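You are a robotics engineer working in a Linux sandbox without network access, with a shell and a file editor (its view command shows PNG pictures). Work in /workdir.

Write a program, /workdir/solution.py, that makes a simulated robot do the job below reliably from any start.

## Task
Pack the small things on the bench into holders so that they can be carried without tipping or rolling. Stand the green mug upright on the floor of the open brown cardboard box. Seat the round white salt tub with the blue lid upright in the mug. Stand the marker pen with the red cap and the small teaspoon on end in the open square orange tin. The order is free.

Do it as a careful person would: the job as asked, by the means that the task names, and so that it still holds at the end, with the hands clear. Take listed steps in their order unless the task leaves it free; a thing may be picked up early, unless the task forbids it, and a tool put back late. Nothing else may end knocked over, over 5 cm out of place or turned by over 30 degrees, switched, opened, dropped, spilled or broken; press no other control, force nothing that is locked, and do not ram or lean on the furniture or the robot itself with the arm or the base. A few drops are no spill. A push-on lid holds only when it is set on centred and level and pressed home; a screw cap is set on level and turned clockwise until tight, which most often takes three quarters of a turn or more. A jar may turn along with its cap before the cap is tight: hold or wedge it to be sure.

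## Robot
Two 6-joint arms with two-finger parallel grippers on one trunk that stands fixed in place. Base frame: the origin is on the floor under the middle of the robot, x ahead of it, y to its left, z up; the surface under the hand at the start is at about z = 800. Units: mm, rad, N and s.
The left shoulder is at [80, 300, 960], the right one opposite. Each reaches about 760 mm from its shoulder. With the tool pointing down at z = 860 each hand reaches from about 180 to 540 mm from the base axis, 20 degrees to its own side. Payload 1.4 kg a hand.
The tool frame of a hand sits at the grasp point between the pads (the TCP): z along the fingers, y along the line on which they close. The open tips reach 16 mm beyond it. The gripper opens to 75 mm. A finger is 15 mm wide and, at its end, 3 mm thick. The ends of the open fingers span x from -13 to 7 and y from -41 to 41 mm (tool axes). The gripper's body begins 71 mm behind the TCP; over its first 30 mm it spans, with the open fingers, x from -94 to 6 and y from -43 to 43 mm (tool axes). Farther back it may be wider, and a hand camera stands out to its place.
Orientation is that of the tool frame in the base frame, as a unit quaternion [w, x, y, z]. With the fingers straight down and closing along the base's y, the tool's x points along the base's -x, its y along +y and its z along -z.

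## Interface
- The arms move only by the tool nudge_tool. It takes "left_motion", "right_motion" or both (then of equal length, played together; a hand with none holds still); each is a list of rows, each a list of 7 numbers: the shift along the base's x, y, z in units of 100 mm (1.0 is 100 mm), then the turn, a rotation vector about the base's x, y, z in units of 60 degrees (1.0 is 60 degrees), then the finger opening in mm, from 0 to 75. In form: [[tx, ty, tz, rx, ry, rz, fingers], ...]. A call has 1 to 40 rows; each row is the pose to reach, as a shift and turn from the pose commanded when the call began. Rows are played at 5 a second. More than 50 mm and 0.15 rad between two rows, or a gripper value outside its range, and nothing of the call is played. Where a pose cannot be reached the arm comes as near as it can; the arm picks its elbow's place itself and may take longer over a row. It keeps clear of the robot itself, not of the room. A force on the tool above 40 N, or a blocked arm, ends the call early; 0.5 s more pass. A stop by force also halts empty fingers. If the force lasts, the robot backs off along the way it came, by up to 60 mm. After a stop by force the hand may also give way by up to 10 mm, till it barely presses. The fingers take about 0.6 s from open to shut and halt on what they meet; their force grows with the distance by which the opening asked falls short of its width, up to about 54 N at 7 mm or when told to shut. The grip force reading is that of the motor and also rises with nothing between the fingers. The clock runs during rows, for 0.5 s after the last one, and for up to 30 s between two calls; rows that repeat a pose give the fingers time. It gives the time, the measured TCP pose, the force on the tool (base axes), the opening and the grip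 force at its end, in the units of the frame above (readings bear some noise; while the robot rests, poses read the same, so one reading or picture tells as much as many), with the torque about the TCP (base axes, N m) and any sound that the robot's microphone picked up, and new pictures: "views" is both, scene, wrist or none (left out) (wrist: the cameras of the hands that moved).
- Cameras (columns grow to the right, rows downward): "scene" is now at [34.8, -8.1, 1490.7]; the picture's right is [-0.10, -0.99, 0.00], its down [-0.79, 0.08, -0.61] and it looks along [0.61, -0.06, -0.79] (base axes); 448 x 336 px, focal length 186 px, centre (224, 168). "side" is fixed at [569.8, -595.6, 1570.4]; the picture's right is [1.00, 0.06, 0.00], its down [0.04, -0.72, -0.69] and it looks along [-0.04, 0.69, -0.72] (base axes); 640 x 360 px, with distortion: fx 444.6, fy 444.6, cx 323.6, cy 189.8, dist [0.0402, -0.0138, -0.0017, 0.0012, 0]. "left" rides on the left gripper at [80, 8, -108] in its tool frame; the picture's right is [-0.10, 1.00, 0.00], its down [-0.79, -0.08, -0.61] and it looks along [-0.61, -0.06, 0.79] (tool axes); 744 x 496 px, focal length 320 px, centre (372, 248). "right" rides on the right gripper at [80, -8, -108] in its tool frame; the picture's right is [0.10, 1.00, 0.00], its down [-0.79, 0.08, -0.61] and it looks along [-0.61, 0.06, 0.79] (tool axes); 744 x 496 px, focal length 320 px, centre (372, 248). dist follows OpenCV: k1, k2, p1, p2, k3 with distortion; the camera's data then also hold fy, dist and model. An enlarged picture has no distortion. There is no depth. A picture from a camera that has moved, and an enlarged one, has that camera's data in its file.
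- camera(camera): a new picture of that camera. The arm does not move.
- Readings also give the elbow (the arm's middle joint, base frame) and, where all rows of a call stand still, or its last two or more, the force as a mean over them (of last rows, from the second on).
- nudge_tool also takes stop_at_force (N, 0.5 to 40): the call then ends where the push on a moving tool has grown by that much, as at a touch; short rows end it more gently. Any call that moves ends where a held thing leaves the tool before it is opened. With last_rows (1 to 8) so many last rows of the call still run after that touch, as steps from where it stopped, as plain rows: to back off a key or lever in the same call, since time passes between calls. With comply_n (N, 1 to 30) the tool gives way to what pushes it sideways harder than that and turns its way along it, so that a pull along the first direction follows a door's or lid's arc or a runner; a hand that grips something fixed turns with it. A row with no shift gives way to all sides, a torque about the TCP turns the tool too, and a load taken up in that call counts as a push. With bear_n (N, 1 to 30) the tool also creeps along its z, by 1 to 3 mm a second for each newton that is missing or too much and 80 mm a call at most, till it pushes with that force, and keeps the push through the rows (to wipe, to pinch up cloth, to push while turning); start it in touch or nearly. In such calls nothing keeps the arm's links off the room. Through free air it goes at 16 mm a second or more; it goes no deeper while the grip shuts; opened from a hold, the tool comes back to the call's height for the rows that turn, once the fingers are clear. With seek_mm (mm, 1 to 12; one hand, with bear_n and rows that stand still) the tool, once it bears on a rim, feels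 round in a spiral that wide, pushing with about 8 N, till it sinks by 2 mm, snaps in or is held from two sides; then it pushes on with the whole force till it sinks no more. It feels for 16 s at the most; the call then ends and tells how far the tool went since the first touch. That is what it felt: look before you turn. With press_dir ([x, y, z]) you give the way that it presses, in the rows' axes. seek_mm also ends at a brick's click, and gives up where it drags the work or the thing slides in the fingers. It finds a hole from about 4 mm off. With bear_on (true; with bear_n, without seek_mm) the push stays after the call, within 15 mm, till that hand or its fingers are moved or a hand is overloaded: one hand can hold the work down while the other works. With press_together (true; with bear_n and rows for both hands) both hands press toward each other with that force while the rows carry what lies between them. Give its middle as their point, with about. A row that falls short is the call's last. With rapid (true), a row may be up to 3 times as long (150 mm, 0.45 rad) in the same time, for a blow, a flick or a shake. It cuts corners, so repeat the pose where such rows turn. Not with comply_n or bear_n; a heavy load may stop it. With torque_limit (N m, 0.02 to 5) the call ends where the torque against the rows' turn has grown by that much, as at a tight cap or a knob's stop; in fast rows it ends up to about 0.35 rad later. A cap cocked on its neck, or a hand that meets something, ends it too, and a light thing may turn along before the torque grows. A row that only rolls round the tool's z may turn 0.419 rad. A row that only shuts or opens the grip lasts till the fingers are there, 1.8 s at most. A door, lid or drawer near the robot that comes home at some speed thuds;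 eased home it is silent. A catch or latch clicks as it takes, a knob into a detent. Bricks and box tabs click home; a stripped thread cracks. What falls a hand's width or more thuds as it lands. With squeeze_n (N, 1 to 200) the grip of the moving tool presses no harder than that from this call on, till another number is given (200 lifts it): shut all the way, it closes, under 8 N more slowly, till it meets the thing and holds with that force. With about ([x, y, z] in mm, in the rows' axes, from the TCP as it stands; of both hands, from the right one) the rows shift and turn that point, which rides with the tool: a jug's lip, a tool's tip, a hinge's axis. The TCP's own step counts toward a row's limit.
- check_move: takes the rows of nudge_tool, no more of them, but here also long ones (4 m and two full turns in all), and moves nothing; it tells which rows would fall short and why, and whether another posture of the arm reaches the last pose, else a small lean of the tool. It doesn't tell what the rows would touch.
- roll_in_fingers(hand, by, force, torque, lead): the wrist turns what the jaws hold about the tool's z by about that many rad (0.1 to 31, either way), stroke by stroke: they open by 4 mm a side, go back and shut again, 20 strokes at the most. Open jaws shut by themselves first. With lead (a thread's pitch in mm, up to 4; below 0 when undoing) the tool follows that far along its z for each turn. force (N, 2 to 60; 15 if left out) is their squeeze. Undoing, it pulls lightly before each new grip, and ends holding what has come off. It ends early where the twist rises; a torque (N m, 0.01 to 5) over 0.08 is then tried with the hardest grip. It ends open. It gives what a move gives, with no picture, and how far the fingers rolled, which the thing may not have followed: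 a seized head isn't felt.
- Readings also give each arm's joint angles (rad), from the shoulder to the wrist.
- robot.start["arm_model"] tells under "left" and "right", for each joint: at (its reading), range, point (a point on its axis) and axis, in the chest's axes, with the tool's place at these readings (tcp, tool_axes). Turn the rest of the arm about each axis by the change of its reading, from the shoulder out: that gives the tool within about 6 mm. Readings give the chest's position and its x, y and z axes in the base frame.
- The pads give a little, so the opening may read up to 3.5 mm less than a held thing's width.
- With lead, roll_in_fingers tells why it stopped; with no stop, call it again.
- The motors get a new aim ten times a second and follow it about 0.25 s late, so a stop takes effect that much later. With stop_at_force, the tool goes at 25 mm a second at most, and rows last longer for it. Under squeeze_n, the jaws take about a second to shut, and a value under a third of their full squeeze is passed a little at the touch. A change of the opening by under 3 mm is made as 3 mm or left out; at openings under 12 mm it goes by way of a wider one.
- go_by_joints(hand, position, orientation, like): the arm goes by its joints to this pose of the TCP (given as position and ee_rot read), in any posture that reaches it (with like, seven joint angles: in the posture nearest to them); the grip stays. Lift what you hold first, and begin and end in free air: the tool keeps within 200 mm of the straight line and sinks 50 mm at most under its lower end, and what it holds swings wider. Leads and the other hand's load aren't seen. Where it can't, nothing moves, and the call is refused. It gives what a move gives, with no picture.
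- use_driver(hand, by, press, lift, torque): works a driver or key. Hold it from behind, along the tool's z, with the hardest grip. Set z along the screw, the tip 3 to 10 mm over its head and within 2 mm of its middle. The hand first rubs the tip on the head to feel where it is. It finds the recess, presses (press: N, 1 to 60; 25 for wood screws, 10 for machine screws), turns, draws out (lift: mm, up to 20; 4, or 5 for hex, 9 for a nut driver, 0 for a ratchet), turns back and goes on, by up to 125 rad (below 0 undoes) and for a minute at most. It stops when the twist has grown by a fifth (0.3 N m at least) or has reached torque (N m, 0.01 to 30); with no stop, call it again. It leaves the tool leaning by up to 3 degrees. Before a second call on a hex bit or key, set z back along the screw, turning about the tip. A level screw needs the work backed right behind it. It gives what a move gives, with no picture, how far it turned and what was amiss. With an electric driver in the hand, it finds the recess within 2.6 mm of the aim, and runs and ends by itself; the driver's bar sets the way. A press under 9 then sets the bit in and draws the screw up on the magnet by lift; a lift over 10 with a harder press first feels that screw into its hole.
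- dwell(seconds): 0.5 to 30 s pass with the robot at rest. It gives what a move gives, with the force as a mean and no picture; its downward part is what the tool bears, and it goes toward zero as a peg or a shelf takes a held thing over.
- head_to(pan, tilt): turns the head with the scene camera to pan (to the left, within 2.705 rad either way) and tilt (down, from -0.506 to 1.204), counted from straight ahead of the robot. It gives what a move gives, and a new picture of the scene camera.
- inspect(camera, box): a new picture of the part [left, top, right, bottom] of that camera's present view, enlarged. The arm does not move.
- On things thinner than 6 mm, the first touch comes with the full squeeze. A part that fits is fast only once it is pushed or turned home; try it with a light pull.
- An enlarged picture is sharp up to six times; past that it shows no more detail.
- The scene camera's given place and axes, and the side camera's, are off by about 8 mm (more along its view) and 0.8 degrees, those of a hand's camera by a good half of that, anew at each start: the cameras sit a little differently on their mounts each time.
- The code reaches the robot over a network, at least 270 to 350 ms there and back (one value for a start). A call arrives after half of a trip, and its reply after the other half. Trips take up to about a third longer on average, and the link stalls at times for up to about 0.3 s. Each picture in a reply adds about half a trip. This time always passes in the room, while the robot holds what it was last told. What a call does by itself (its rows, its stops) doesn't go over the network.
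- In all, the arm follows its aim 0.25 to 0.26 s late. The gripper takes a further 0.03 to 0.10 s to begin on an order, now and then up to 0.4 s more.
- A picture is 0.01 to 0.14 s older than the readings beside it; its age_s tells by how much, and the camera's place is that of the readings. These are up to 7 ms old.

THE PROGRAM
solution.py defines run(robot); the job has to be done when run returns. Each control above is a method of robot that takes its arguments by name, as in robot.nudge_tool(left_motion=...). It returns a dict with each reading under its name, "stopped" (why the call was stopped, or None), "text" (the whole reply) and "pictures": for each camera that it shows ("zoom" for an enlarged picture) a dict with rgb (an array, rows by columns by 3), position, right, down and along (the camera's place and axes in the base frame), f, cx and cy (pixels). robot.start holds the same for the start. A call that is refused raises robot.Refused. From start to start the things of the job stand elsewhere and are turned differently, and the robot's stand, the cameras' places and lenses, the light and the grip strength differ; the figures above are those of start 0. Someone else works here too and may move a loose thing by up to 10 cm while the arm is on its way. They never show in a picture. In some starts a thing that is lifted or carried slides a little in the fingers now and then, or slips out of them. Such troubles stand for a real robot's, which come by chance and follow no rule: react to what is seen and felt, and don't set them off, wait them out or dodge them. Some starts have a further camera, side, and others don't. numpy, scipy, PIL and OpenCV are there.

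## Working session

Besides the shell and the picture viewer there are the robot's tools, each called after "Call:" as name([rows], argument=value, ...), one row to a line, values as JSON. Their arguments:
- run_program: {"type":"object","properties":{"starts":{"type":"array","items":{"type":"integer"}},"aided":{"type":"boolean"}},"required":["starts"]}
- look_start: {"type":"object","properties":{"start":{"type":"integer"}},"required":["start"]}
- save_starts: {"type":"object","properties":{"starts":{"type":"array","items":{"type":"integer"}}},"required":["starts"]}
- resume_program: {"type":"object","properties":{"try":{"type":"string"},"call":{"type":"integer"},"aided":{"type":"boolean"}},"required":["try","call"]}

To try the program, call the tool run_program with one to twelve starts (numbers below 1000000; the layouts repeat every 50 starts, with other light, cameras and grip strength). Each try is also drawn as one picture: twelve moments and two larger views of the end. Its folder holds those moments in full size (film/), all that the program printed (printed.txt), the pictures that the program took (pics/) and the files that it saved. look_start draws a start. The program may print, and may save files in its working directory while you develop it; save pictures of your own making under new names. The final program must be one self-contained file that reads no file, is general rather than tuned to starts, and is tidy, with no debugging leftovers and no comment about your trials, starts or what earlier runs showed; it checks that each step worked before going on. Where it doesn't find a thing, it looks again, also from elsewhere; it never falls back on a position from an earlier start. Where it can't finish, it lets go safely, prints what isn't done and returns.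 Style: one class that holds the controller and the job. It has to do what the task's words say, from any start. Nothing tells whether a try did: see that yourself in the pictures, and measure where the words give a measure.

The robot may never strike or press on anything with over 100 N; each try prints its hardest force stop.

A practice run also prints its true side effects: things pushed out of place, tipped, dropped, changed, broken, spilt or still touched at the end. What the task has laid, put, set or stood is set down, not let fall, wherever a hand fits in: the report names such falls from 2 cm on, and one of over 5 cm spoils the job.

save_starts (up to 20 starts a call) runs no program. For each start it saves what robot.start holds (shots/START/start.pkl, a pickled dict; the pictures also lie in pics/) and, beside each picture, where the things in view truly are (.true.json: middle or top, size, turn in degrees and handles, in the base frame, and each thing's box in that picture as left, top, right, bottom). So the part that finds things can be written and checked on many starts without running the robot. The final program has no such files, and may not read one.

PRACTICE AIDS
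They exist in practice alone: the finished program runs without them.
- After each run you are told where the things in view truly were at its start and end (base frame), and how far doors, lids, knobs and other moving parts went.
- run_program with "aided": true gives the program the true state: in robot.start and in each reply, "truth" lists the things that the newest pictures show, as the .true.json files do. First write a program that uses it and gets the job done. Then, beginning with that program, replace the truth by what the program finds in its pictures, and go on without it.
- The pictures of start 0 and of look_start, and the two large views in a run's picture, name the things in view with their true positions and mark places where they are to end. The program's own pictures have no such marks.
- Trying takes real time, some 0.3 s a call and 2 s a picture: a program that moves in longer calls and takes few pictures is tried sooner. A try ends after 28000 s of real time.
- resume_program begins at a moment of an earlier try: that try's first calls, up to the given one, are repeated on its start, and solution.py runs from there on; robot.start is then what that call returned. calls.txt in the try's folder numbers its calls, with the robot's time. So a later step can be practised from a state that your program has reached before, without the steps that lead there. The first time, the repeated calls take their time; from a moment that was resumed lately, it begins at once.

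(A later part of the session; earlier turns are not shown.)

```bash
cd /workdir/dev && cat src/65_look.py src/80_job.py
```

```text
    # ---- finding things

    def inside(self, name, pose):
        """Whether a thing at this pose stands in its holder as the job asks."""
        if name not in JOBS or JOBS[name].holder not in self.poses:
            return False
        holder = self.poses[JOBS[name].holder]
        x, y, _ = abs(place_of(inverse(holder) @ pose))
        if name == "mug":
            return pose[2, 2] > 0.98 and x < 50 and y < 60
        if name == "tub":
            return min(pose[2, 2], holder[2, 2]) > 0.98 and np.hypot(x, y) < 14
        return abs(pose[2, 0]) > 0.7 and max(x, y) < 45

    def fit_resting(self, name, pose, views):
        """Fit a thing that rests on the bench or in its holder."""
        others = self.others(name)
        if not self.inside(name, pose):
            pose = at_rest(name, pose)
        elif name in SLENDER:
            return fit(views, name, pose, others, spread=(12, 12, 2, 0.2, 0.2, 0.5), reach=14)
        else:
            floor = self.poses[JOBS[name].holder][2, 3] + JOBS[name].seats[0, 2, 3]
            pose = shifted(at_rest(name, pose), (floor - BENCH) * UP)
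        match = fit(views, name, pose, others, reach=max(9, 0.2 * THINGS[name].blob))
        if name in ("mug", "tub") and match.score > 0.35:
            alike = look_alikes(name, match.pose)
            evidence = [evidence_of([trace(view, name, one, others, 5) for view in match.views])
                        for one in alike]
            match = fit(views, name, alike[np.argmax(evidence)], others)
        return match

    def convincing(self, name, match):
        if self.inside(name, match.pose):
            return match.score > (0.35 if name in SLENDER else THINGS[name].sure)
        return match.score > THINGS[name].sure and match.shown > 0.45

    def guesses(self, name, views):
        """Batches of poses to try for a thing: where it was, in its holder, then anywhere."""
        if name in self.poses:
            yield [self.poses[name]]
        yield search(views[0], name, rests_of(name)[0])
        if name in ("tub", "pen") and JOBS[name].holder in self.poses:
            seats, others = self.seats(name)[0][::5], self.others(name)
            evidence = [evidence_of([trace(view, name, seat, others, 7) for view in views])
                        for seat in seats]
            yield seats[np.argsort(evidence)[-6:]]
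        for view in views:
            yield [pose for rest in rests_of(name) for pose in search(view, name, rest)]

    def locate(self, names, views, thorough=True):
        """Update the poses of these things from the pictures; returns the names not found."""
        missing = []
        for name in names:
            for batch in islice(self.guesses(name, views), None if thorough else 1):
                matches = [self.fit_resting(name, pose, views) for pose in batch]
                print('  locate', name, [(place_of(m.pose), round(bearing(axis_of(m.pose, 0)) / DEG), round(m.score, 2), round(m.shown, 2)) for m in sorted(matches, key=lambda m: -m.score)[:2]])  #DBG
                matches = [match for match in matches if self.convincing(name, match)]
                if matches:
                    self.poses[name] = max(matches, key=lambda match: match.evidence).pose
                    break
            else:
                missing.append(name)
        return missing

    def survey(self):
        """Park both hands and find all things afresh with the head camera and both hand cameras.

        Little shows of a slender thing in the tin.  One that was stood in it counts as still there
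        if the tin has kept its place and the thing is nowhere on the bench.
        """
        for hand in SIDE:
            self.let_go(hand)
            self.park(hand)
        missing = list(THINGS)
        if all(name in self.poses for name in missing):
            area = np.concatenate([corners_of(*thing) for thing in self.poses.items()])
            missing = self.locate(missing, [self.close_view(one, area) for one in self.cameras], False)
        if missing:
            views = [self.close_view(camera, WORK_AREA) for camera in self.cameras]
            missing, self.overview = self.locate(missing, views), views[0]
            self.dump(views, 'survey')  #DBG
        for name in missing:
            if name not in SLENDER or not self.done(name):
                self.poses.pop(name, None)

    def look_around(self, name):
        """Search for a thing with the hand cameras from above the bench."""
        for hand, side in SIDE.items():
            for x, y, yaw, lean in ((400, 330, 0, 15), (380, 80, -45, 15), (580, 300, 0, 42),
                                    (550, 70, -25, 42)):
                self.travel(hand, tool_pose([x, side * y, BENCH + 205], side * yaw * DEG, lean * DEG))
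                if not self.locate([name], [self.place(self.snap(hand))]):
                    self.park(hand)
                    return
            self.park(hand)
        raise RuntimeError(f"the {name} is nowhere to be seen")

    # ---- handling

    def grip(self, hand, name, grasp, opening):
        """Close in on a thing by sight and shut the fingers on it."""
        state, pose = self.hands[hand], self.poses[name]
        state.opening = opening
        state.misses.append(pose @ grasp)
        self.travel(hand, approach(name, pose, grasp, LOOK_BACK))
        for distances in ([45, 32], [22, 14], [7, 0], [0]):
            view = self.place(self.snap(hand))
            if distances[0] > 20:
                self.anchor(view)
            match = fit([view], name, pose, self.others(name), (10, 10, 3, 0, 0, 0.1), reach=12)
            print('  take look', step_to(match.pose, pose) * [1, 1, 1, 57, 57, 57], round(match.score, 2), round(match.filled, 2), round(match.shown, 2))  #DBG
            self.dump([view], 'take', {name: match.pose})  #DBG
            if not match.present:
                raise RuntimeError(f"the {name} is not where it was")
            pose = match.pose
            for distance in distances:
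                self.settle(hand, approach(name, pose, grasp, distance), 1.5 + distance / 20)
        self.set_fingers(hand, 0, squeeze_n=JOBS[name].squeeze)
        print('  grip', self.state[hand + '_width'], self.state[hand + '_grasp_force'], self.state[hand + '_contact_force'], self.shortfall(hand, pose @ grasp)[:3])  #DBG
        if self.state[hand + "_width"] < 3:
            raise RuntimeError(f"the fingers missed the {name}")
        state.held, state.origin, state.grip = name, pose, inverse(pose) @ self.tool(hand)
        del self.poses[name], state.misses[-1]

    def pinching(self, hand):
        return self.hands[hand].opening == 0 and self.state[hand + "_width"] > 0.8

    def held_pose(self, hand):
        return self.tool(hand) @ inverse(self.hands[hand].grip)

    def lift(self, hand):
        """Take up the held thing's weight and raise it clear."""
        state = self.hands[hand]
        lifted = shifted(self.tool(hand), rise_from(state.held, self.held_pose(hand), self.poses) * UP)
        if not state.load:
            state.load = JOBS[state.held].weight
            self.nudge(hand, along(self.brace(hand, self.reading(hand)), [0.3, 0.6, 1]))
        self.slide(hand, lifted)
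        self.settle(hand, lifted, 5)
        self.check_grip(hand, [self.place(self.snap(hand))])

    def check_grip(self, hand, views):
        """See how the held thing sits in the fingers now."""
        state, tool = self.hands[hand], self.tool(hand)
        pose = tool @ inverse(state.grip)
        match = fit(views, state.held, pose, self.poses, (6, 3, 6, 0.06, 0.15, 0.06), tool, 12)
        print('  in hand', step_to(inverse(tool) @ match.pose @ state.grip, frame()) * [1, 1, 1, 57, 57, 57], round(match.score, 2), round(match.filled, 2), [round(t.share, 2) for t in match.traces], self.state[hand + '_width'])  #DBG
        self.dump(match.views, 'held', {**self.poses, state.held: match.pose})  #DBG
        if not (match.present and self.pinching(hand)):
            raise RuntimeError(f"the {state.held} does not show in the hand")
        state.grip = inverse(match.pose) @ tool

    def lower(self, hand, goal):
        """Go down to a pose in short steps till the held thing stands; returns the height left."""
        stalled = 0
        for _ in range(40):
            step, before = self.shortfall(hand, goal), self.tool(hand)
            if step[2] > 8 or stalled > (8 if step[2] > -4 else 30):
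                break
            drop = np.clip(-step[2] / 2, 5, 11)
            step = np.clip(0.7 * step, -MOST, MOST)
            step[2] = -drop
            self.nudge(hand, [step / 2, step])
            sunk = (before - self.tool(hand))[2, 3]
            stalled = stalled + drop if sunk < 0.25 * drop else 0
            print('    lower', self.shortfall(hand, goal) * [1, 1, 1, 57, 57, 57], round(drop, 1), round(sunk, 1), self.state[hand + '_contact_force'])  #DBG
        return -self.shortfall(hand, goal)[2]

    def release(self, hand):
        """Hand the weight over, open the fingers and draw back."""
        state = self.hands[hand]
        self.nudge(hand, along(self.brace(hand, self.reading(hand)), [-0.25, -0.5, -0.7]))
        print('  unloaded', place_of(self.tool(hand)))  #DBG
        self.poses[state.held] = self.held_pose(hand)
        state.held, state.load = None, 0.0
        self.loosen(hand)
        self.slide(hand, backed_off(self.tool(hand), LOOK_BACK))

    def put(self, hand, spots=None):
        """Set the held thing down in its holder, or on one of the given spots."""
        state = self.hands[hand]
        name, holder = state.held, JOBS[state.held].holder
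        goals, costs = spots or self.seats(name)
        costs = costs + self.handling_costs(hand, name, goals, state.grip[None])[:, 0]
        print('  put cost', costs.min())  #DBG
        if costs.min() == np.inf:
            raise RuntimeError(f"the {name} cannot be set down as it is held")
        goal = goals[costs.argmin()]
        rise = rise_from(name, goal, self.poses) * UP
        self.travel(hand, shifted(goal, rise + 8 * UP) @ state.grip)
        for _ in range(3):
            self.settle(hand, shifted(goal, rise) @ state.grip)
            area = np.concatenate(corners_of(name, shifted(goal, along(rise, [0.3, 1]))))
            views = [self.close_view(camera, area) for camera in ("scene", OTHER[hand])]
            if not spots:
                match = fit(views, holder, self.poses[holder], self.others(holder), reach=12)
                print('  holder', step_to(match.pose, self.poses[holder]) * [1, 1, 1, 57, 57, 57], round(match.score, 2), [round(t.share, 2) for t in match.traces], [a.centre - b.centre for a, b in zip(match.views, views)])  #DBG
                if match.score < 0.4:
                    self.find_again(hand, holder)
                goal = shifted(goal, place_of(match.pose - self.poses[holder]))
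                self.poses[holder], views = match.pose, match.views
                for view in views:
                    view.doubt = 0.5
            self.check_grip(hand, views + [self.place(self.snap(hand))])
            if norm(self.shortfall(hand, shifted(goal, rise) @ state.grip)[:3]) < 6:
                break
        left = self.lower(hand, goal @ state.grip)
        if left > 15:
            raise RuntimeError(f"the {name} is caught on its way down")
        self.release(hand)

    def find_again(self, hand, holder):
        """Find a holder that is not where it was, along with what stands in or around it."""
        near = self.poses[holder][:3, 3] + grid([-190, 190], [-190, 190], [0, 100])
        views = [self.close_view(camera, near) for camera in ("scene", OTHER[hand])]
        self.locate([name for name in self.poses if name != "spoon"], views)
        self.dump(views, 'survey')  #DBG
        raise RuntimeError(f"the {holder} is not where it was")

    def tow_mug(self):
        """Draw a mug that is too far off to lift across the bench toward the robot."""
        hand, grasp, pull = self.plan_tow()
        print('TOW', hand, place_of(grasp), _angles(self.poses['mug'] @ grasp), pull, 'call', len(self.robot.log))  #DBG
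        opening, relief = (50, 12) if norm(apply(grasp, FINGER)[0, :2]) > 50 else (24, 28)
        self.grip(hand, "mug", grasp, opening)
        goal = shifted(self.tool(hand), pull)
        self.slide(hand, shifted(self.tool(hand), relief * UP + 4 * unit(pull)), 6)
        self.slide(hand, shifted(self.tool(hand), pull), 6)
        self.dump([self.place(self.snap(hand))], 'tow')  #DBG
        self.lower(hand, goal)
        self.release(hand)

    def transfer(self, name):
        """Bring a thing into its holder, or a step nearer to that."""
        for needed in (name, JOBS[name].holder):
            if needed not in self.poses:
                self.look_around(needed)
        move = self.plan(name)
        if name == "mug" and self.poses[name][2, 2] > 0.9 and move.cost > 25:
            return self.tow_mug()
        if move.cost == np.inf:
            raise RuntimeError(f"no hand can get at the {name}")
        hand = move.hand
        print('MOVE', name, move.hand, round(move.cost, 1), 'relay' if move.spots else '', place_of(move.grasp), _angles(self.poses[name] @ move.grasp), 'call', len(self.robot.log))  #DBG
        if move.skew:
            print('MOVE turn', move.skew / DEG)  #DBG
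            self.grip(hand, name, skewed(move.grasp, move.skew), WIDE_OPEN)
            return self.release(hand)
        self.grip(hand, name, move.grasp, JOBS[name].opening)
        for last in (False, False, True):
            self.lift(hand)
            try:
                return self.put(hand, move.spots)
            except RuntimeError as trouble:
                if last or not self.pinching(hand):
                    raise
                print(f"Trying again: {trouble}.")

    def let_go(self, hand):
        """Put back what a hand still holds after trouble, and bring the hand up empty."""
        state = self.hands[hand]
        if state.opening == 0:
            self.call("dwell", seconds=2)
            if state.held and self.pinching(hand):
                rise, drop = (rise_from(state.held, pose, self.poses) * UP
                              for pose in (self.held_pose(hand), state.origin))
                self.slide(hand, shifted(self.tool(hand), rise))
                self.travel(hand, shifted(state.origin, drop) @ state.grip)
                self.lower(hand, state.origin @ state.grip)
                return self.release(hand)
            state.held, state.load = None, 0.0
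            self.loosen(hand)
        if self.tool(hand)[2, 3] < BENCH + 150:
            self.slide(hand, backed_off(self.tool(hand), LOOK_BACK))

    def abandon(self, hand):
        """Set a thing that cannot be put back down on whatever is under it."""
        self.lower(hand, shifted(self.tool(hand), (BENCH + 20 - self.tool(hand)[2, 3]) * UP))
        self.release(hand)

    # ---- the whole job

    def done(self, name):
        return name in self.poses and self.inside(name, self.poses[name])

    def attempt(self, step, *arguments, times=1):
        """Whether a step works within so many attempts."""
        for _ in range(times):
            try:
                step(*arguments)
                return True
            except (RuntimeError, self.robot.Refused) as trouble:
                print(f"Trouble: {trouble}.")
        return False

    def run(self):
        tries = dict.fromkeys(JOBS, 0)
        ready = self.attempt(self.calibrate, times=2)
        while ready and self.attempt(self.survey, times=5):
            pending = [name for name in JOBS if not self.done(name) and tries[name] < MOST_TRIES
                       and (name != "tub" or self.done("mug"))]
            if not pending:
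                break
            name = min(pending, key=lambda name: tries[name] // 4)
            tries[name] += 1
            self.attempt(self.transfer, name)
        for hand in SIDE:
            self.attempt(self.abandon if self.hands[hand].held else self.let_go, hand)
        undone = [f"the {name} is not in the {job.holder}" for name, job in JOBS.items()
                  if not self.done(name)]
        print("Not done: " + "; ".join(undone) + "." if undone else "All is packed.")


def run(robot):
    Packer(robot).run()
```

```bash
cd /workdir/dev && cat src/10_geometry.py src/20_views.py src/50_choices.py
```

```text
"""Pack a mug, a salt tub, a marker pen and a teaspoon into their holders.

The head camera maps the wood grain of the bench.  Each hand picture is matched to that map,
which tells where the hand truly is and trains a model of the arm's reading errors.  Things
are found by fitting their shapes to colour maps.  Every grasp and path is checked for reach
and clearance before it is played, and every step is checked by sight afterwards.

Units are mm and rad.  A pose is a 4 x 4 matrix; most helpers take stacks of them.
"""
from functools import partial
from itertools import islice
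from types import SimpleNamespace as Bunch

import cv2
import numpy as np
from scipy.linalg import block_diag
from scipy.spatial.transform import Rotation

DEG = np.pi / 180
AHEAD, LEFT, UP = np.eye(3)
BENCH = 800.0
TRUNK = 100.0
SIDE = {"left": 1, "right": -1}
WIDE_OPEN = 75.0


# ---------------------------------------------------------------------------------- geometry

def norm(vectors):
    return np.linalg.norm(vectors, axis=-1)


def unit(vectors):
    return vectors / (norm(vectors)[..., None] + 1e-9)


def dot(a, b):
    return np.sum(a * b, axis=-1)


def wrap(angle):
    return (angle + np.pi) % (2 * np.pi) - np.pi


def along(axis, lengths):
    return np.multiply.outer(lengths, axis)


def heading(angle):
    return along(AHEAD, np.cos(angle)) + along(LEFT, np.sin(angle))


def bearing(vectors):
    return np.arctan2(vectors[..., 1], vectors[..., 0])


def grid(*axes):
    """All combinations of the given values, one to a row."""
    return np.stack(np.meshgrid(*axes, indexing="ij"), -1).reshape(-1, len(axes)).astype(float)


def frame(position=(0, 0, 0), rotation=np.eye(3)):
    position = np.asarray(position, float)
    pose = np.zeros(np.broadcast_shapes(position.shape[:-1], rotation.shape[:-2]) + (4, 4))
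    pose[..., :3, :3], pose[..., :3, 3], pose[..., 3, 3] = rotation, position, 1
    return pose


def spin(vectors):
    """Rotation matrices of rotation vectors."""
    vectors = np.asarray(vectors, float)
    return Rotation.from_rotvec(vectors.reshape(-1, 3)).as_matrix().reshape(vectors.shape + (3,))


def turn(axis, angle):
    return frame(rotation=spin(along(axis, angle)))


def place_of(pose):
    return pose[..., :3, 3]


def axis_of(pose, index):
    return pose[..., :3, index]


def inverse(pose):
    back = np.swapaxes(pose[..., :3, :3], -1, -2)
    return frame(-dot(back, place_of(pose)[..., None, :]), back)


def apply(pose, points):
    """Points (..., n, 3) of the pose's frame in the frame that the pose is given in."""
    return points @ np.swapaxes(pose[..., :3, :3], -1, -2) + place_of(pose)[..., None, :]


def shifted(pose, shift):
    return frame(shift) @ pose


def nudged(pose, step):
    """The pose shifted by step[:3] and turned about its own origin by step[3:]."""
    return frame(place_of(pose) + step[..., :3], spin(step[..., 3:]) @ pose[..., :3, :3])


def step_to(goal, start):
    """The step that nudges start to goal."""
    rotation = goal[..., :3, :3] @ np.swapaxes(start[..., :3, :3], -1, -2)
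    vectors = Rotation.from_matrix(rotation.reshape(-1, 3, 3)).as_rotvec()
    return np.concatenate([place_of(goal) - place_of(start),
                           vectors.reshape(rotation.shape[:-1])], -1)


def tool_pose(position, yaw, lean, bank=0.0):
    """A tool whose fingers lean from straight down toward the heading yaw."""
    return frame(position) @ turn(UP, yaw) @ turn(AHEAD, bank) @ turn(LEFT, np.pi - lean)


def line(start, goal):
    return nudged(start, along(step_to(goal, start), np.linspace(0, 1, 12)))


def backed_off(tool, distance, away=UP):
    """The tool drawn back from a grasp, halfway between the way given and along its fingers."""
    return shifted(tool, distance * unit(away - axis_of(tool, 2)))


# -------------------------------------------------------------------------------------- arms

UPPER_ARM, FOREARM, WRIST_LINK = 264.0, 252.2, 74.0
FOREARM_BEND = np.arctan2(60, 245)
WRIST = np.array([[-44.0, 0.0, -166.3]])
STIFFNESS = np.array([80e3, 80e3, 80e3, 10e3, 10e3, 10e3])


def arm_base(hand):
    return np.array([60.0, 300.0 * SIDE[hand], 960.0])


def solve_arm(hand, tool):
    """The six joints for tool poses; slack is roughly the room left to a limit, in mm."""
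    base, wrist = arm_base(hand), apply(tool, WRIST)[..., 0, :]
    fingers = axis_of(tool, 2)
    swing = bearing(wrist - base)
    out, across = heading(swing), heading(swing + np.pi / 2)
    pitch = wrap(np.arctan2(-fingers[..., 2], dot(fingers, out)) - 1) + 1
    link = out * np.cos(pitch)[..., None] - along(UP, np.sin(pitch))
    shoulder, knuckle = base + 20 * out, wrist - WRIST_LINK * link
    span = norm(knuckle - shoulder)

    def corner(a, b, opposite):
        return np.arccos(np.clip((a * a + b * b - opposite ** 2) / (2 * a * b), -1, 1))

    lift = (np.arctan2(dot(knuckle - shoulder, out), (knuckle - shoulder)[..., 2])
            - corner(UPPER_ARM, span, FOREARM))
    fold = np.pi + FOREARM_BEND - corner(UPPER_ARM, FOREARM, span)
    nod = pitch - lift - fold + np.pi / 2
    wag = np.arcsin(np.clip(dot(fingers, across), -1, 1))
    roll = np.arctan2(dot(axis_of(tool, 0), across), dot(axis_of(tool, 1), across))
    elbow = shoulder + UPPER_ARM * (out * np.sin(lift)[..., None] + along(UP, np.cos(lift)))
    room = np.min([1.32 - abs(swing), 1.3 + lift, 2.95 - fold, 1.536 - abs(nod),
                   1.35 - abs(wag), 2.04 - abs(roll)], axis=0)
    return Bunch(
        angles=np.stack([swing, lift, fold, nod, wag, roll], -1),
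        points=np.stack([base + 0 * out, shoulder, elbow, knuckle, wrist, wrist], -2),
        axes=np.stack([UP + 0 * out, across, across, across, np.cross(link, across), fingers], -2),
        slack=np.minimum(UPPER_ARM + FOREARM - span, 150 * room))


def pose_of_joints(hand, angles):
    swing, lift, fold, nod, wag, roll = np.moveaxis(angles, -1, 0)
    return (frame(arm_base(hand)) @ turn(UP, swing) @ frame(20 * AHEAD)
            @ turn(LEFT, lift) @ frame(UPPER_ARM * UP)
            @ turn(LEFT, fold - FOREARM_BEND) @ frame(FOREARM * UP)
            @ turn(LEFT, nod + FOREARM_BEND) @ frame(WRIST_LINK * UP)
            @ turn(AHEAD, -wag) @ turn(UP, roll) @ frame(-WRIST[0]))


def within_reach(hand, tools, slack=3.0):
    """Tool poses, drawn in just so far that the elbow keeps a bend."""
    points = solve_arm(hand, tools).points
    span = points[..., 3, :] - points[..., 1, :]
    excess = np.maximum(norm(span) + slack - UPPER_ARM - FOREARM, 0)
    return shifted(tools, -unit(span) * excess[..., None])


def bracing(hand, tool, weight, centre):
    """The step to add to a command so that the soft joints hold a weight at this tool pose."""
    arm = solve_arm(hand, tool)
    turns = dot(np.cross(apply(tool, centre) - arm.points, weight * UP), arm.axes) / STIFFNESS
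    return step_to(pose_of_joints(hand, arm.angles + turns), pose_of_joints(hand, arm.angles))


def error_terms(hand, tool, load):
    """How each likely fault of an arm would move the tool: (..., 6, faults), and its joints."""
    arm, tip = solve_arm(hand, tool), place_of(tool)[..., None, :]

    def turning(axes, points):
        return np.concatenate([np.cross(axes, tip - points), axes], -1)

    def sliding(axes):
        return np.concatenate([axes, 0 * axes], -1)

    def torque(weight, point):
        return dot(np.cross(point - arm.points, -weight * UP), arm.axes) / 1000

    gravity = (torque(10, arm.points[..., 2:3, :]) * [1, 1, 0, 0, 0, 0]
               + torque(10, arm.points[..., 3:4, :]) * [1, 1, 1, 0, 0, 0]
               + torque(8, apply(tool, WRIST * [1, 1, 0.66])) + torque(load, tip))
    joints, own = turning(arm.axes, arm.points), np.swapaxes(tool[..., :3, :3], -1, -2)
    fixed = np.broadcast_to(np.eye(3), own.shape)
    terms = [joints * DEG * (gravity * [0, 0.15, 0.2, 0.8, 0.5, 0])[..., None],
             joints * DEG * np.array([1, 1, 1.5, 4, 3, 2])[:, None],
             sliding(own) * 5, turning(own, tip) * 0.5 * DEG,
             sliding(fixed) * 15, turning(fixed, arm_base(hand)) * DEG]
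    return np.swapaxes(np.concatenate(terms, -2), -1, -2), arm.angles


def likeness(angles, others):
    """How much of the error that no listed fault explains two postures share."""
    distance = norm(angles[..., None, :] - others) ** 2
    return np.exp(-distance / 0.7) + 0.2 * np.exp(-distance / 0.04)


UNEXPLAINED = np.array([1.3, 1.3, 1.3, 0.2 * DEG, 0.2 * DEG, 0.2 * DEG]) ** 2


# ---------------------------------------------------------------------------------- pictures

MAP_CORNER = np.array([170.0, -640.0, BENCH])
MAP_SHAPE = (820, 1240)


def camera_pose(picture):
    axes = np.array([picture["right"], picture["down"], picture["along"]], float).T
    return frame(picture["position"], Rotation.from_matrix(axes).as_matrix())


def make_view(camera, picture):
    rgb = np.asarray(picture["rgb"], np.float32)
    return Bunch(camera=camera, rgb=rgb, pose=camera_pose(picture), f=picture["f"],
                 centre=np.array([picture["cx"], picture["cy"]]) - 0.5,
                 seen=np.ones(rgb.shape[:2], np.float32), wood=None, colours={}, doubt=1.2)


def project(view, points, pose=None):
    pose = view.pose if pose is None else pose
    local = (points - place_of(pose)) @ pose[:3, :3]
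    return local[..., :2] / np.maximum(local[..., 2:], 1.0) * view.f + view.centre


def sight_lines(view, pixels):
    """Directions of pixels in the camera's own frame."""
    slopes = (np.asarray(pixels, float) - view.centre) / view.f
    return np.concatenate([slopes, np.ones_like(slopes[..., :1])], -1)


def meet_level(pose, lines, level=BENCH):
    rays = lines @ pose[:3, :3].T
    return place_of(pose) + rays * (level - pose[2, 3]) / np.minimum(rays[..., 2:], -1e-3)


def sample(image, pixels):
    """Image values at an (n, m, 2) array of pixels; zero outside."""
    return cv2.remap(image, np.clip(pixels, -9, 9999).astype(np.float32), None, cv2.INTER_LINEAR)


def blur(image, sigma):
    return cv2.GaussianBlur(image, (0, 0), sigma)


def blur_within(image, mask, sigma):
    return blur(image * mask, sigma) / (blur(mask, sigma) + 1e-4)


def shades(rgb):
    """Log red over green, log green over blue, and log brightness."""
    logs = np.log(rgb + 6)
    return np.stack([logs[..., 0] - logs[..., 1], logs[..., 1] - logs[..., 2],
                     np.log(rgb.mean(-1) + 6)], -1)


def wood_shade(views):
    """The shades of the bare bench as one camera renders it."""
    core = grid(np.arange(360, 800, 8), np.arange(-400, 400, 8), [BENCH])[None]
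    found = np.concatenate([shades(sample(blur(v.rgb, 1.5) * v.seen[..., None],
                                          project(v, core)))[0] for v in views])
    found = found[(found[:, 0] > 0.02) & (found[:, 1] > 0.02)]
    return np.median(found[found[:, 2] > np.percentile(found[:, 2], 30)], axis=0)


def map_points(rows=slice(None), columns=slice(None)):
    x, y = np.meshgrid(np.arange(MAP_SHAPE[0])[rows], np.arange(MAP_SHAPE[1])[columns],
                       indexing="ij")
    return MAP_CORNER + np.stack([x, y, 0 * x], -1)


def grain(view, points, usable=True):
    """The wood grain at bench points, evened to unit contrast, and where it shows."""
    pixels = project(view, points)
    rgb = sample(blur(view.rgb, 0.5), pixels)
    tone = shades(blur(rgb, 1.5)) - view.wood
    bare = (usable & (sample(view.seen, pixels) > 0.99) & (abs(tone[..., 0]) < 0.07)
            & (abs(tone[..., 1] + 0.02) < 0.15) & (tone[..., 2] > -0.8))
    bare = cv2.erode(bare.astype(np.float32), np.ones((5, 5)))
    grey = np.log(rgb.mean(-1) + 6)
    fine = (blur_within(grey, bare, 0.8) - blur_within(grey, bare, 2.5)) * bare
    return fine / (np.sqrt(blur_within(fine * fine, bare, 6)) + 0.002), bare


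def match_grain(view, bench_map, reach, spacing):
    """Pixels of a hand picture and the bench points whose grain they show."""
    half, eye = 18, place_of(view.pose)
    radius = min(2.6 * (eye[2] - BENCH), 420) * min(view.f / 320, 1.8)
    low = np.maximum(eye[:2] - MAP_CORNER[:2] - radius, 0).astype(int)
    points = map_points(*(slice(at, at + max(int(2 * radius), 50)) for at in low))
    pattern, bare = grain(view, points, norm(points[..., :2] - eye[:2]) < radius)
    cover = cv2.blur(bare, (2 * half + 1,) * 2)[half:-half:spacing, half:-half:spacing]
    padded = np.pad(bench_map, reach)
    seen, found = [], []
    for i, j in np.argwhere(cover > 0.6) * spacing:
        size, (a, b) = 2 * half + 1, low + (i, j)
        score = cv2.matchTemplate(padded[a:a + size + 2 * reach, b:b + size + 2 * reach],
                                  pattern[i:i + size, j:j + size], cv2.TM_CCORR) / size ** 2
        u, v = np.unravel_index(score.argmax(), score.shape)
        if min(u, v) > 0 and max(u, v) < 2 * reach and score[u, v] > 0.13:
            before, after = score[[u - 1, u], [v, v - 1]], score[[u + 1, u], [v, v + 1]]
            peak = (u, v) + (before - after) / (2 * (before + after - 2 * score[u, v]) - 1e-9)
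            seen.append(points[i + half, j + half])
            found.append(seen[-1] + np.append(peak - reach, 0))
    return project(view, np.reshape(seen, (-1, 3))), np.reshape(found, (-1, 3))


def register(view, bench_map, reach):
    """Match a hand picture to the map from its rough pose: (pixels, bench points) or None."""
    view = Bunch(**vars(view))
    lens = np.array([[view.f, 0, view.centre[0]], [0, view.f, view.centre[1]], [0, 0, 1]])
    spacing = int(np.clip((view.pose[2, 3] - BENCH) / 12, 9, 22))
    for reach, tolerance in ((reach, 2.5), (7, 1.5), (4, 1.0)):
        pixels, points = match_grain(view, bench_map, reach, spacing)
        if len(pixels) < 25:
            return None
        agree = cv2.findHomography(pixels, points[:, :2], cv2.RANSAC, tolerance)[1][:, 0] > 0
        if agree.sum() < 15:
            return None
        pixels, points, start = pixels[agree], points[agree], inverse(view.pose)
        vector, shift = cv2.solvePnPRefineLM(points, pixels, lens, None,
                                             cv2.Rodrigues(start[:3, :3])[0], start[:3, 3:].copy())
        view.pose = inverse(frame(shift[:, 0], spin(vector[:, 0])))
    return (pixels, points) if agree.mean() > 0.7 and len(pixels) >= 30 else None


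def slopes_of(function, steps):
    """A function's value at zero and its derivatives there."""
    value = function(0 * steps)
    return value, np.stack([(function(step) - value) / step.sum() for step in np.diag(steps)], -1)


def find_fingertip(grey, guess):
    """The middle of a finger's last few rows of pixels; the finger is dark and points up."""
    left, top = np.round(guess).astype(int) - 40
    window = cv2.resize(blur(grey[top:top + 80, left:left + 80], 0.6), None, fx=4, fy=4)
    level = (np.percentile(window, 3) + np.median(window)) / 2
    _, labels, stats, _ = cv2.connectedComponentsWithStats((window < level).astype(np.uint8))
    finger = 1 + np.argmax(stats[1:, cv2.CC_STAT_AREA])
    rows, columns = np.nonzero(labels[:stats[finger, cv2.CC_STAT_TOP] + 24] == finger)
    return np.array([left + (columns.mean() - 1.5) / 4, top + (rows.mean() - 1.5) / 4])


# ------------------------------------------------------------------------- grasps and places

BOX_FLOOR, MUG_FLOOR, TIN_FLOOR = 4.0, 7.0, 6.0
SLENDER = ("pen", "spoon")
FACE_DOWN = frame(15 * UP) @ turn(LEFT, 3 * DEG) @ turn(AHEAD, np.pi)


def by_fingertip(point, yaw, lean):
    """A tool with the lower corners of its fingertips either side of a point."""
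    return tool_pose(point, yaw, lean) @ frame(-FINGER[0])


def wall_pinches(at, side, lean, depth, beyond):
    """Fingers along the mug's wall, their tips this far under the rim and beyond the angle at."""
    point = ((37 - beyond ** 2 / 140)[:, None] * heading(at) + beyond[:, None] * heading(at + side)
             + along(UP, 95 - depth))
    return by_fingertip(point, at + side, lean)


def mug_grasps():
    """Pinches of the wall; the flatter the fingers lie, the less deep they can reach in."""
    at, side, lean = (grid(np.r_[45:316:10], [-90, 90], [-20, 0, 15, 28, 40, 50, 58, 66]) * DEG).T
    depth = 42 / np.maximum(np.tan(lean), 1.75)
    return wall_pinches(at, side, lean, depth, depth * np.tan(lean) / 2), 2 * lean ** 8


def towing_grasps():
    """Fingertip pinches of the mug's rim or handle, which reach farther but are too slight to carry."""
    at, side, lean, beyond = (grid(np.r_[40:321:5], [-90, 90], [62, 67, 72, 76, 80], [3, 7, 12])
                              * [DEG, DEG, DEG, 1]).T
    depth = (beyond + 14) / np.tan(lean)
    skew, slant = (grid(np.r_[-45:46:5], [55, 62, 69]) * DEG).T
    handle = by_fingertip([69, 0, 60] - 12 * heading(skew), np.pi + skew, slant)
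    return (np.concatenate([wall_pinches(at, side, lean, depth, beyond), handle]),
            np.concatenate([25 / depth + 15 / beyond, 8 * skew ** 2]))


def tub_grasps():
    yaw, lean = (grid(np.arange(0, 360, 10), [-20, 0, 15, 28, 38, 46, 54, 62, 70]) * DEG).T
    return tool_pose(108 * UP, yaw, lean), lean ** 2


def flat_grasps(places, costs, gap):
    """Pinches across a lying thing at these places, with the fingertips gap above the bench."""
    index, yaw, lean = grid(range(len(places)), [0, np.pi], np.arange(-35, 61, 7) * DEG).T
    tools = tool_pose(along(AHEAD, np.take(places, index.astype(int))), yaw, lean)
    tips = apply(tools, FINGER[[0, 2]])
    shift = (place_of(tools) - tips.mean(1)) * AHEAD / 2 + along(UP, gap - tips[..., 2].min(1))
    return shifted(tools, shift), np.take(costs, index.astype(int)) + 2 * lean ** 2


def spoon_grasps():
    """Face up, the spoon's bowl and neck stand clear of the bench; face down, its handle does."""
    face_up, up_costs = flat_grasps([-55, -20, 52], [12, 1, 0], 0.0)
    face_down, down_costs = flat_grasps([-52, -25], [0, 0], 4.0)
    return np.concatenate([face_up, inverse(FACE_DOWN) @ face_down]), np.append(up_costs, down_costs)


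def mug_seats():
    x, y, yaw = grid([-27, -14, 0, 14, 27], [-37, -18, 0, 18, 37], np.arange(0, 360, 15) * DEG).T
    seats = frame(np.column_stack([x, y, BOX_FLOOR + 0 * x])) @ turn(UP, yaw)
    return seats[np.all(abs(apply(seats, MUG_HANDLE)[..., :2]) < [63, 73], axis=(1, 2))]


def tub_seats():
    return frame(MUG_FLOOR * UP) @ turn(UP, np.arange(0, 360, 5) * DEG)


def tin_seats(ends):
    """A long thing on either end in the tin, with its foot and its top somewhere on a diagonal."""
    corner, roll, low, high = grid(np.r_[45:360:90] * DEG, np.r_[:360:15] * DEG,
                                   [-14, 0, 12, 21], [0, 12, 22]).T
    feet = along(AHEAD, low) + TIN_FLOOR * UP
    upright = turn(UP, corner) @ frame(feet) @ turn(LEFT, (high - low) / 110) @ turn(UP, roll)
    return np.concatenate([upright[high >= low] @ turn(LEFT, -np.arctan2(*(top - foot)[::2])) @ frame(-foot)
                           for foot, top in (ends, ends[::-1])])


PEN_ENDS = np.array([[-67.5, 0, 9], [67.5, 0, 9]])
SPOON_ENDS = np.array([[-70.0, 0, 3], [70.0, 0, 11]])

JOBS = {
    "mug": Bunch(holder="box", grasps=mug_grasps(), seats=mug_seats(),
                 opening=32, squeeze=200, weight=4.4),
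    "tub": Bunch(holder="mug", grasps=tub_grasps(), seats=tub_seats(),
                 opening=WIDE_OPEN, squeeze=30, weight=3.0),
    "pen": Bunch(holder="tin", grasps=flat_grasps([-56, 0, 56], [1, 0, 1], 1.5),
                 seats=tin_seats(PEN_ENDS), opening=36, squeeze=30, weight=0.2),
    "spoon": Bunch(holder="tin", grasps=spoon_grasps(),
                   seats=tin_seats(SPOON_ENDS), opening=44, squeeze=40, weight=0.2),
}


def skewed(grasps, skew):
    """Grasps at a slant to a slender thing, which the closing fingers then turn square to them."""
    return nudged(grasps, np.append(0 * UP, skew * UP))


def approach(name, pose, grasp, distance):
    """The tool on its way to a grasp; a round thing is approached from its top end, even if it lies."""
    return backed_off(pose @ grasp, distance, UP if name in SLENDER else axis_of(pose, 2))


def rise_from(name, pose, obstacles):
    """How far a thing must go straight up to be well clear of what stands close around it."""
    points = apply(pose, bulk_of(name))
    tops = [corners_of(other, place)[:, 2].max() for other, place in obstacles.items()
            if norm(place_of(pose - place)[:2]) < THINGS[other].solids[0].half[0]]
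    return max(max(tops + [BENCH + 17]) + 18 - points[:, 2].min(), 0)


def rests_of(name):
    """The ways in which a thing can rest on the bench."""
    lying = turn(LEFT, np.pi / 2)
    extra = {"tub": [frame(29 * UP) @ lying],
             "mug": [frame(39 * UP) @ lying @ turn(UP, roll * DEG) for roll in (-63, 63)],
             "spoon": [FACE_DOWN]}
    return [shifted(rest, BENCH * UP) for rest in [frame(), *extra.get(name, [])]]


def at_rest(name, pose):
    """The nearest pose in which a thing rests on the bench."""
    rest = max(rests_of(name), key=lambda rest: rest[2, :3] @ pose[2, :3])
    level = np.argmin(abs(rest[2, :3]))
    rest = turn(UP, bearing(axis_of(pose, level)) - bearing(axis_of(rest, level))) @ rest
    centre = THINGS[name].solids[0].centre[None]
    return shifted(rest, (apply(pose, centre) - apply(rest, centre))[0] * [1, 1, 0])


def look_alikes(name, pose):
    """Poses of a round thing that are easily mistaken for this one: turned, slid or end for end."""
    if pose[2, 2] > 0.9:
        return pose @ turn(UP, np.arange(0, 360 / THINGS[name].symmetry, 12) * DEG)
    centre = THINGS[name].solids[0].centre
    flip, slid = grid([0, np.pi], np.arange(-28, 29, 4)).T
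    places = (frame(apply(pose, centre[None]) * [1, 1, 0]) @ turn(UP, bearing(axis_of(pose, 2)) + flip)
              @ frame(along(AHEAD, slid - centre[2])))
    return np.concatenate([places @ rest for rest in rests_of(name)[1:]])
```

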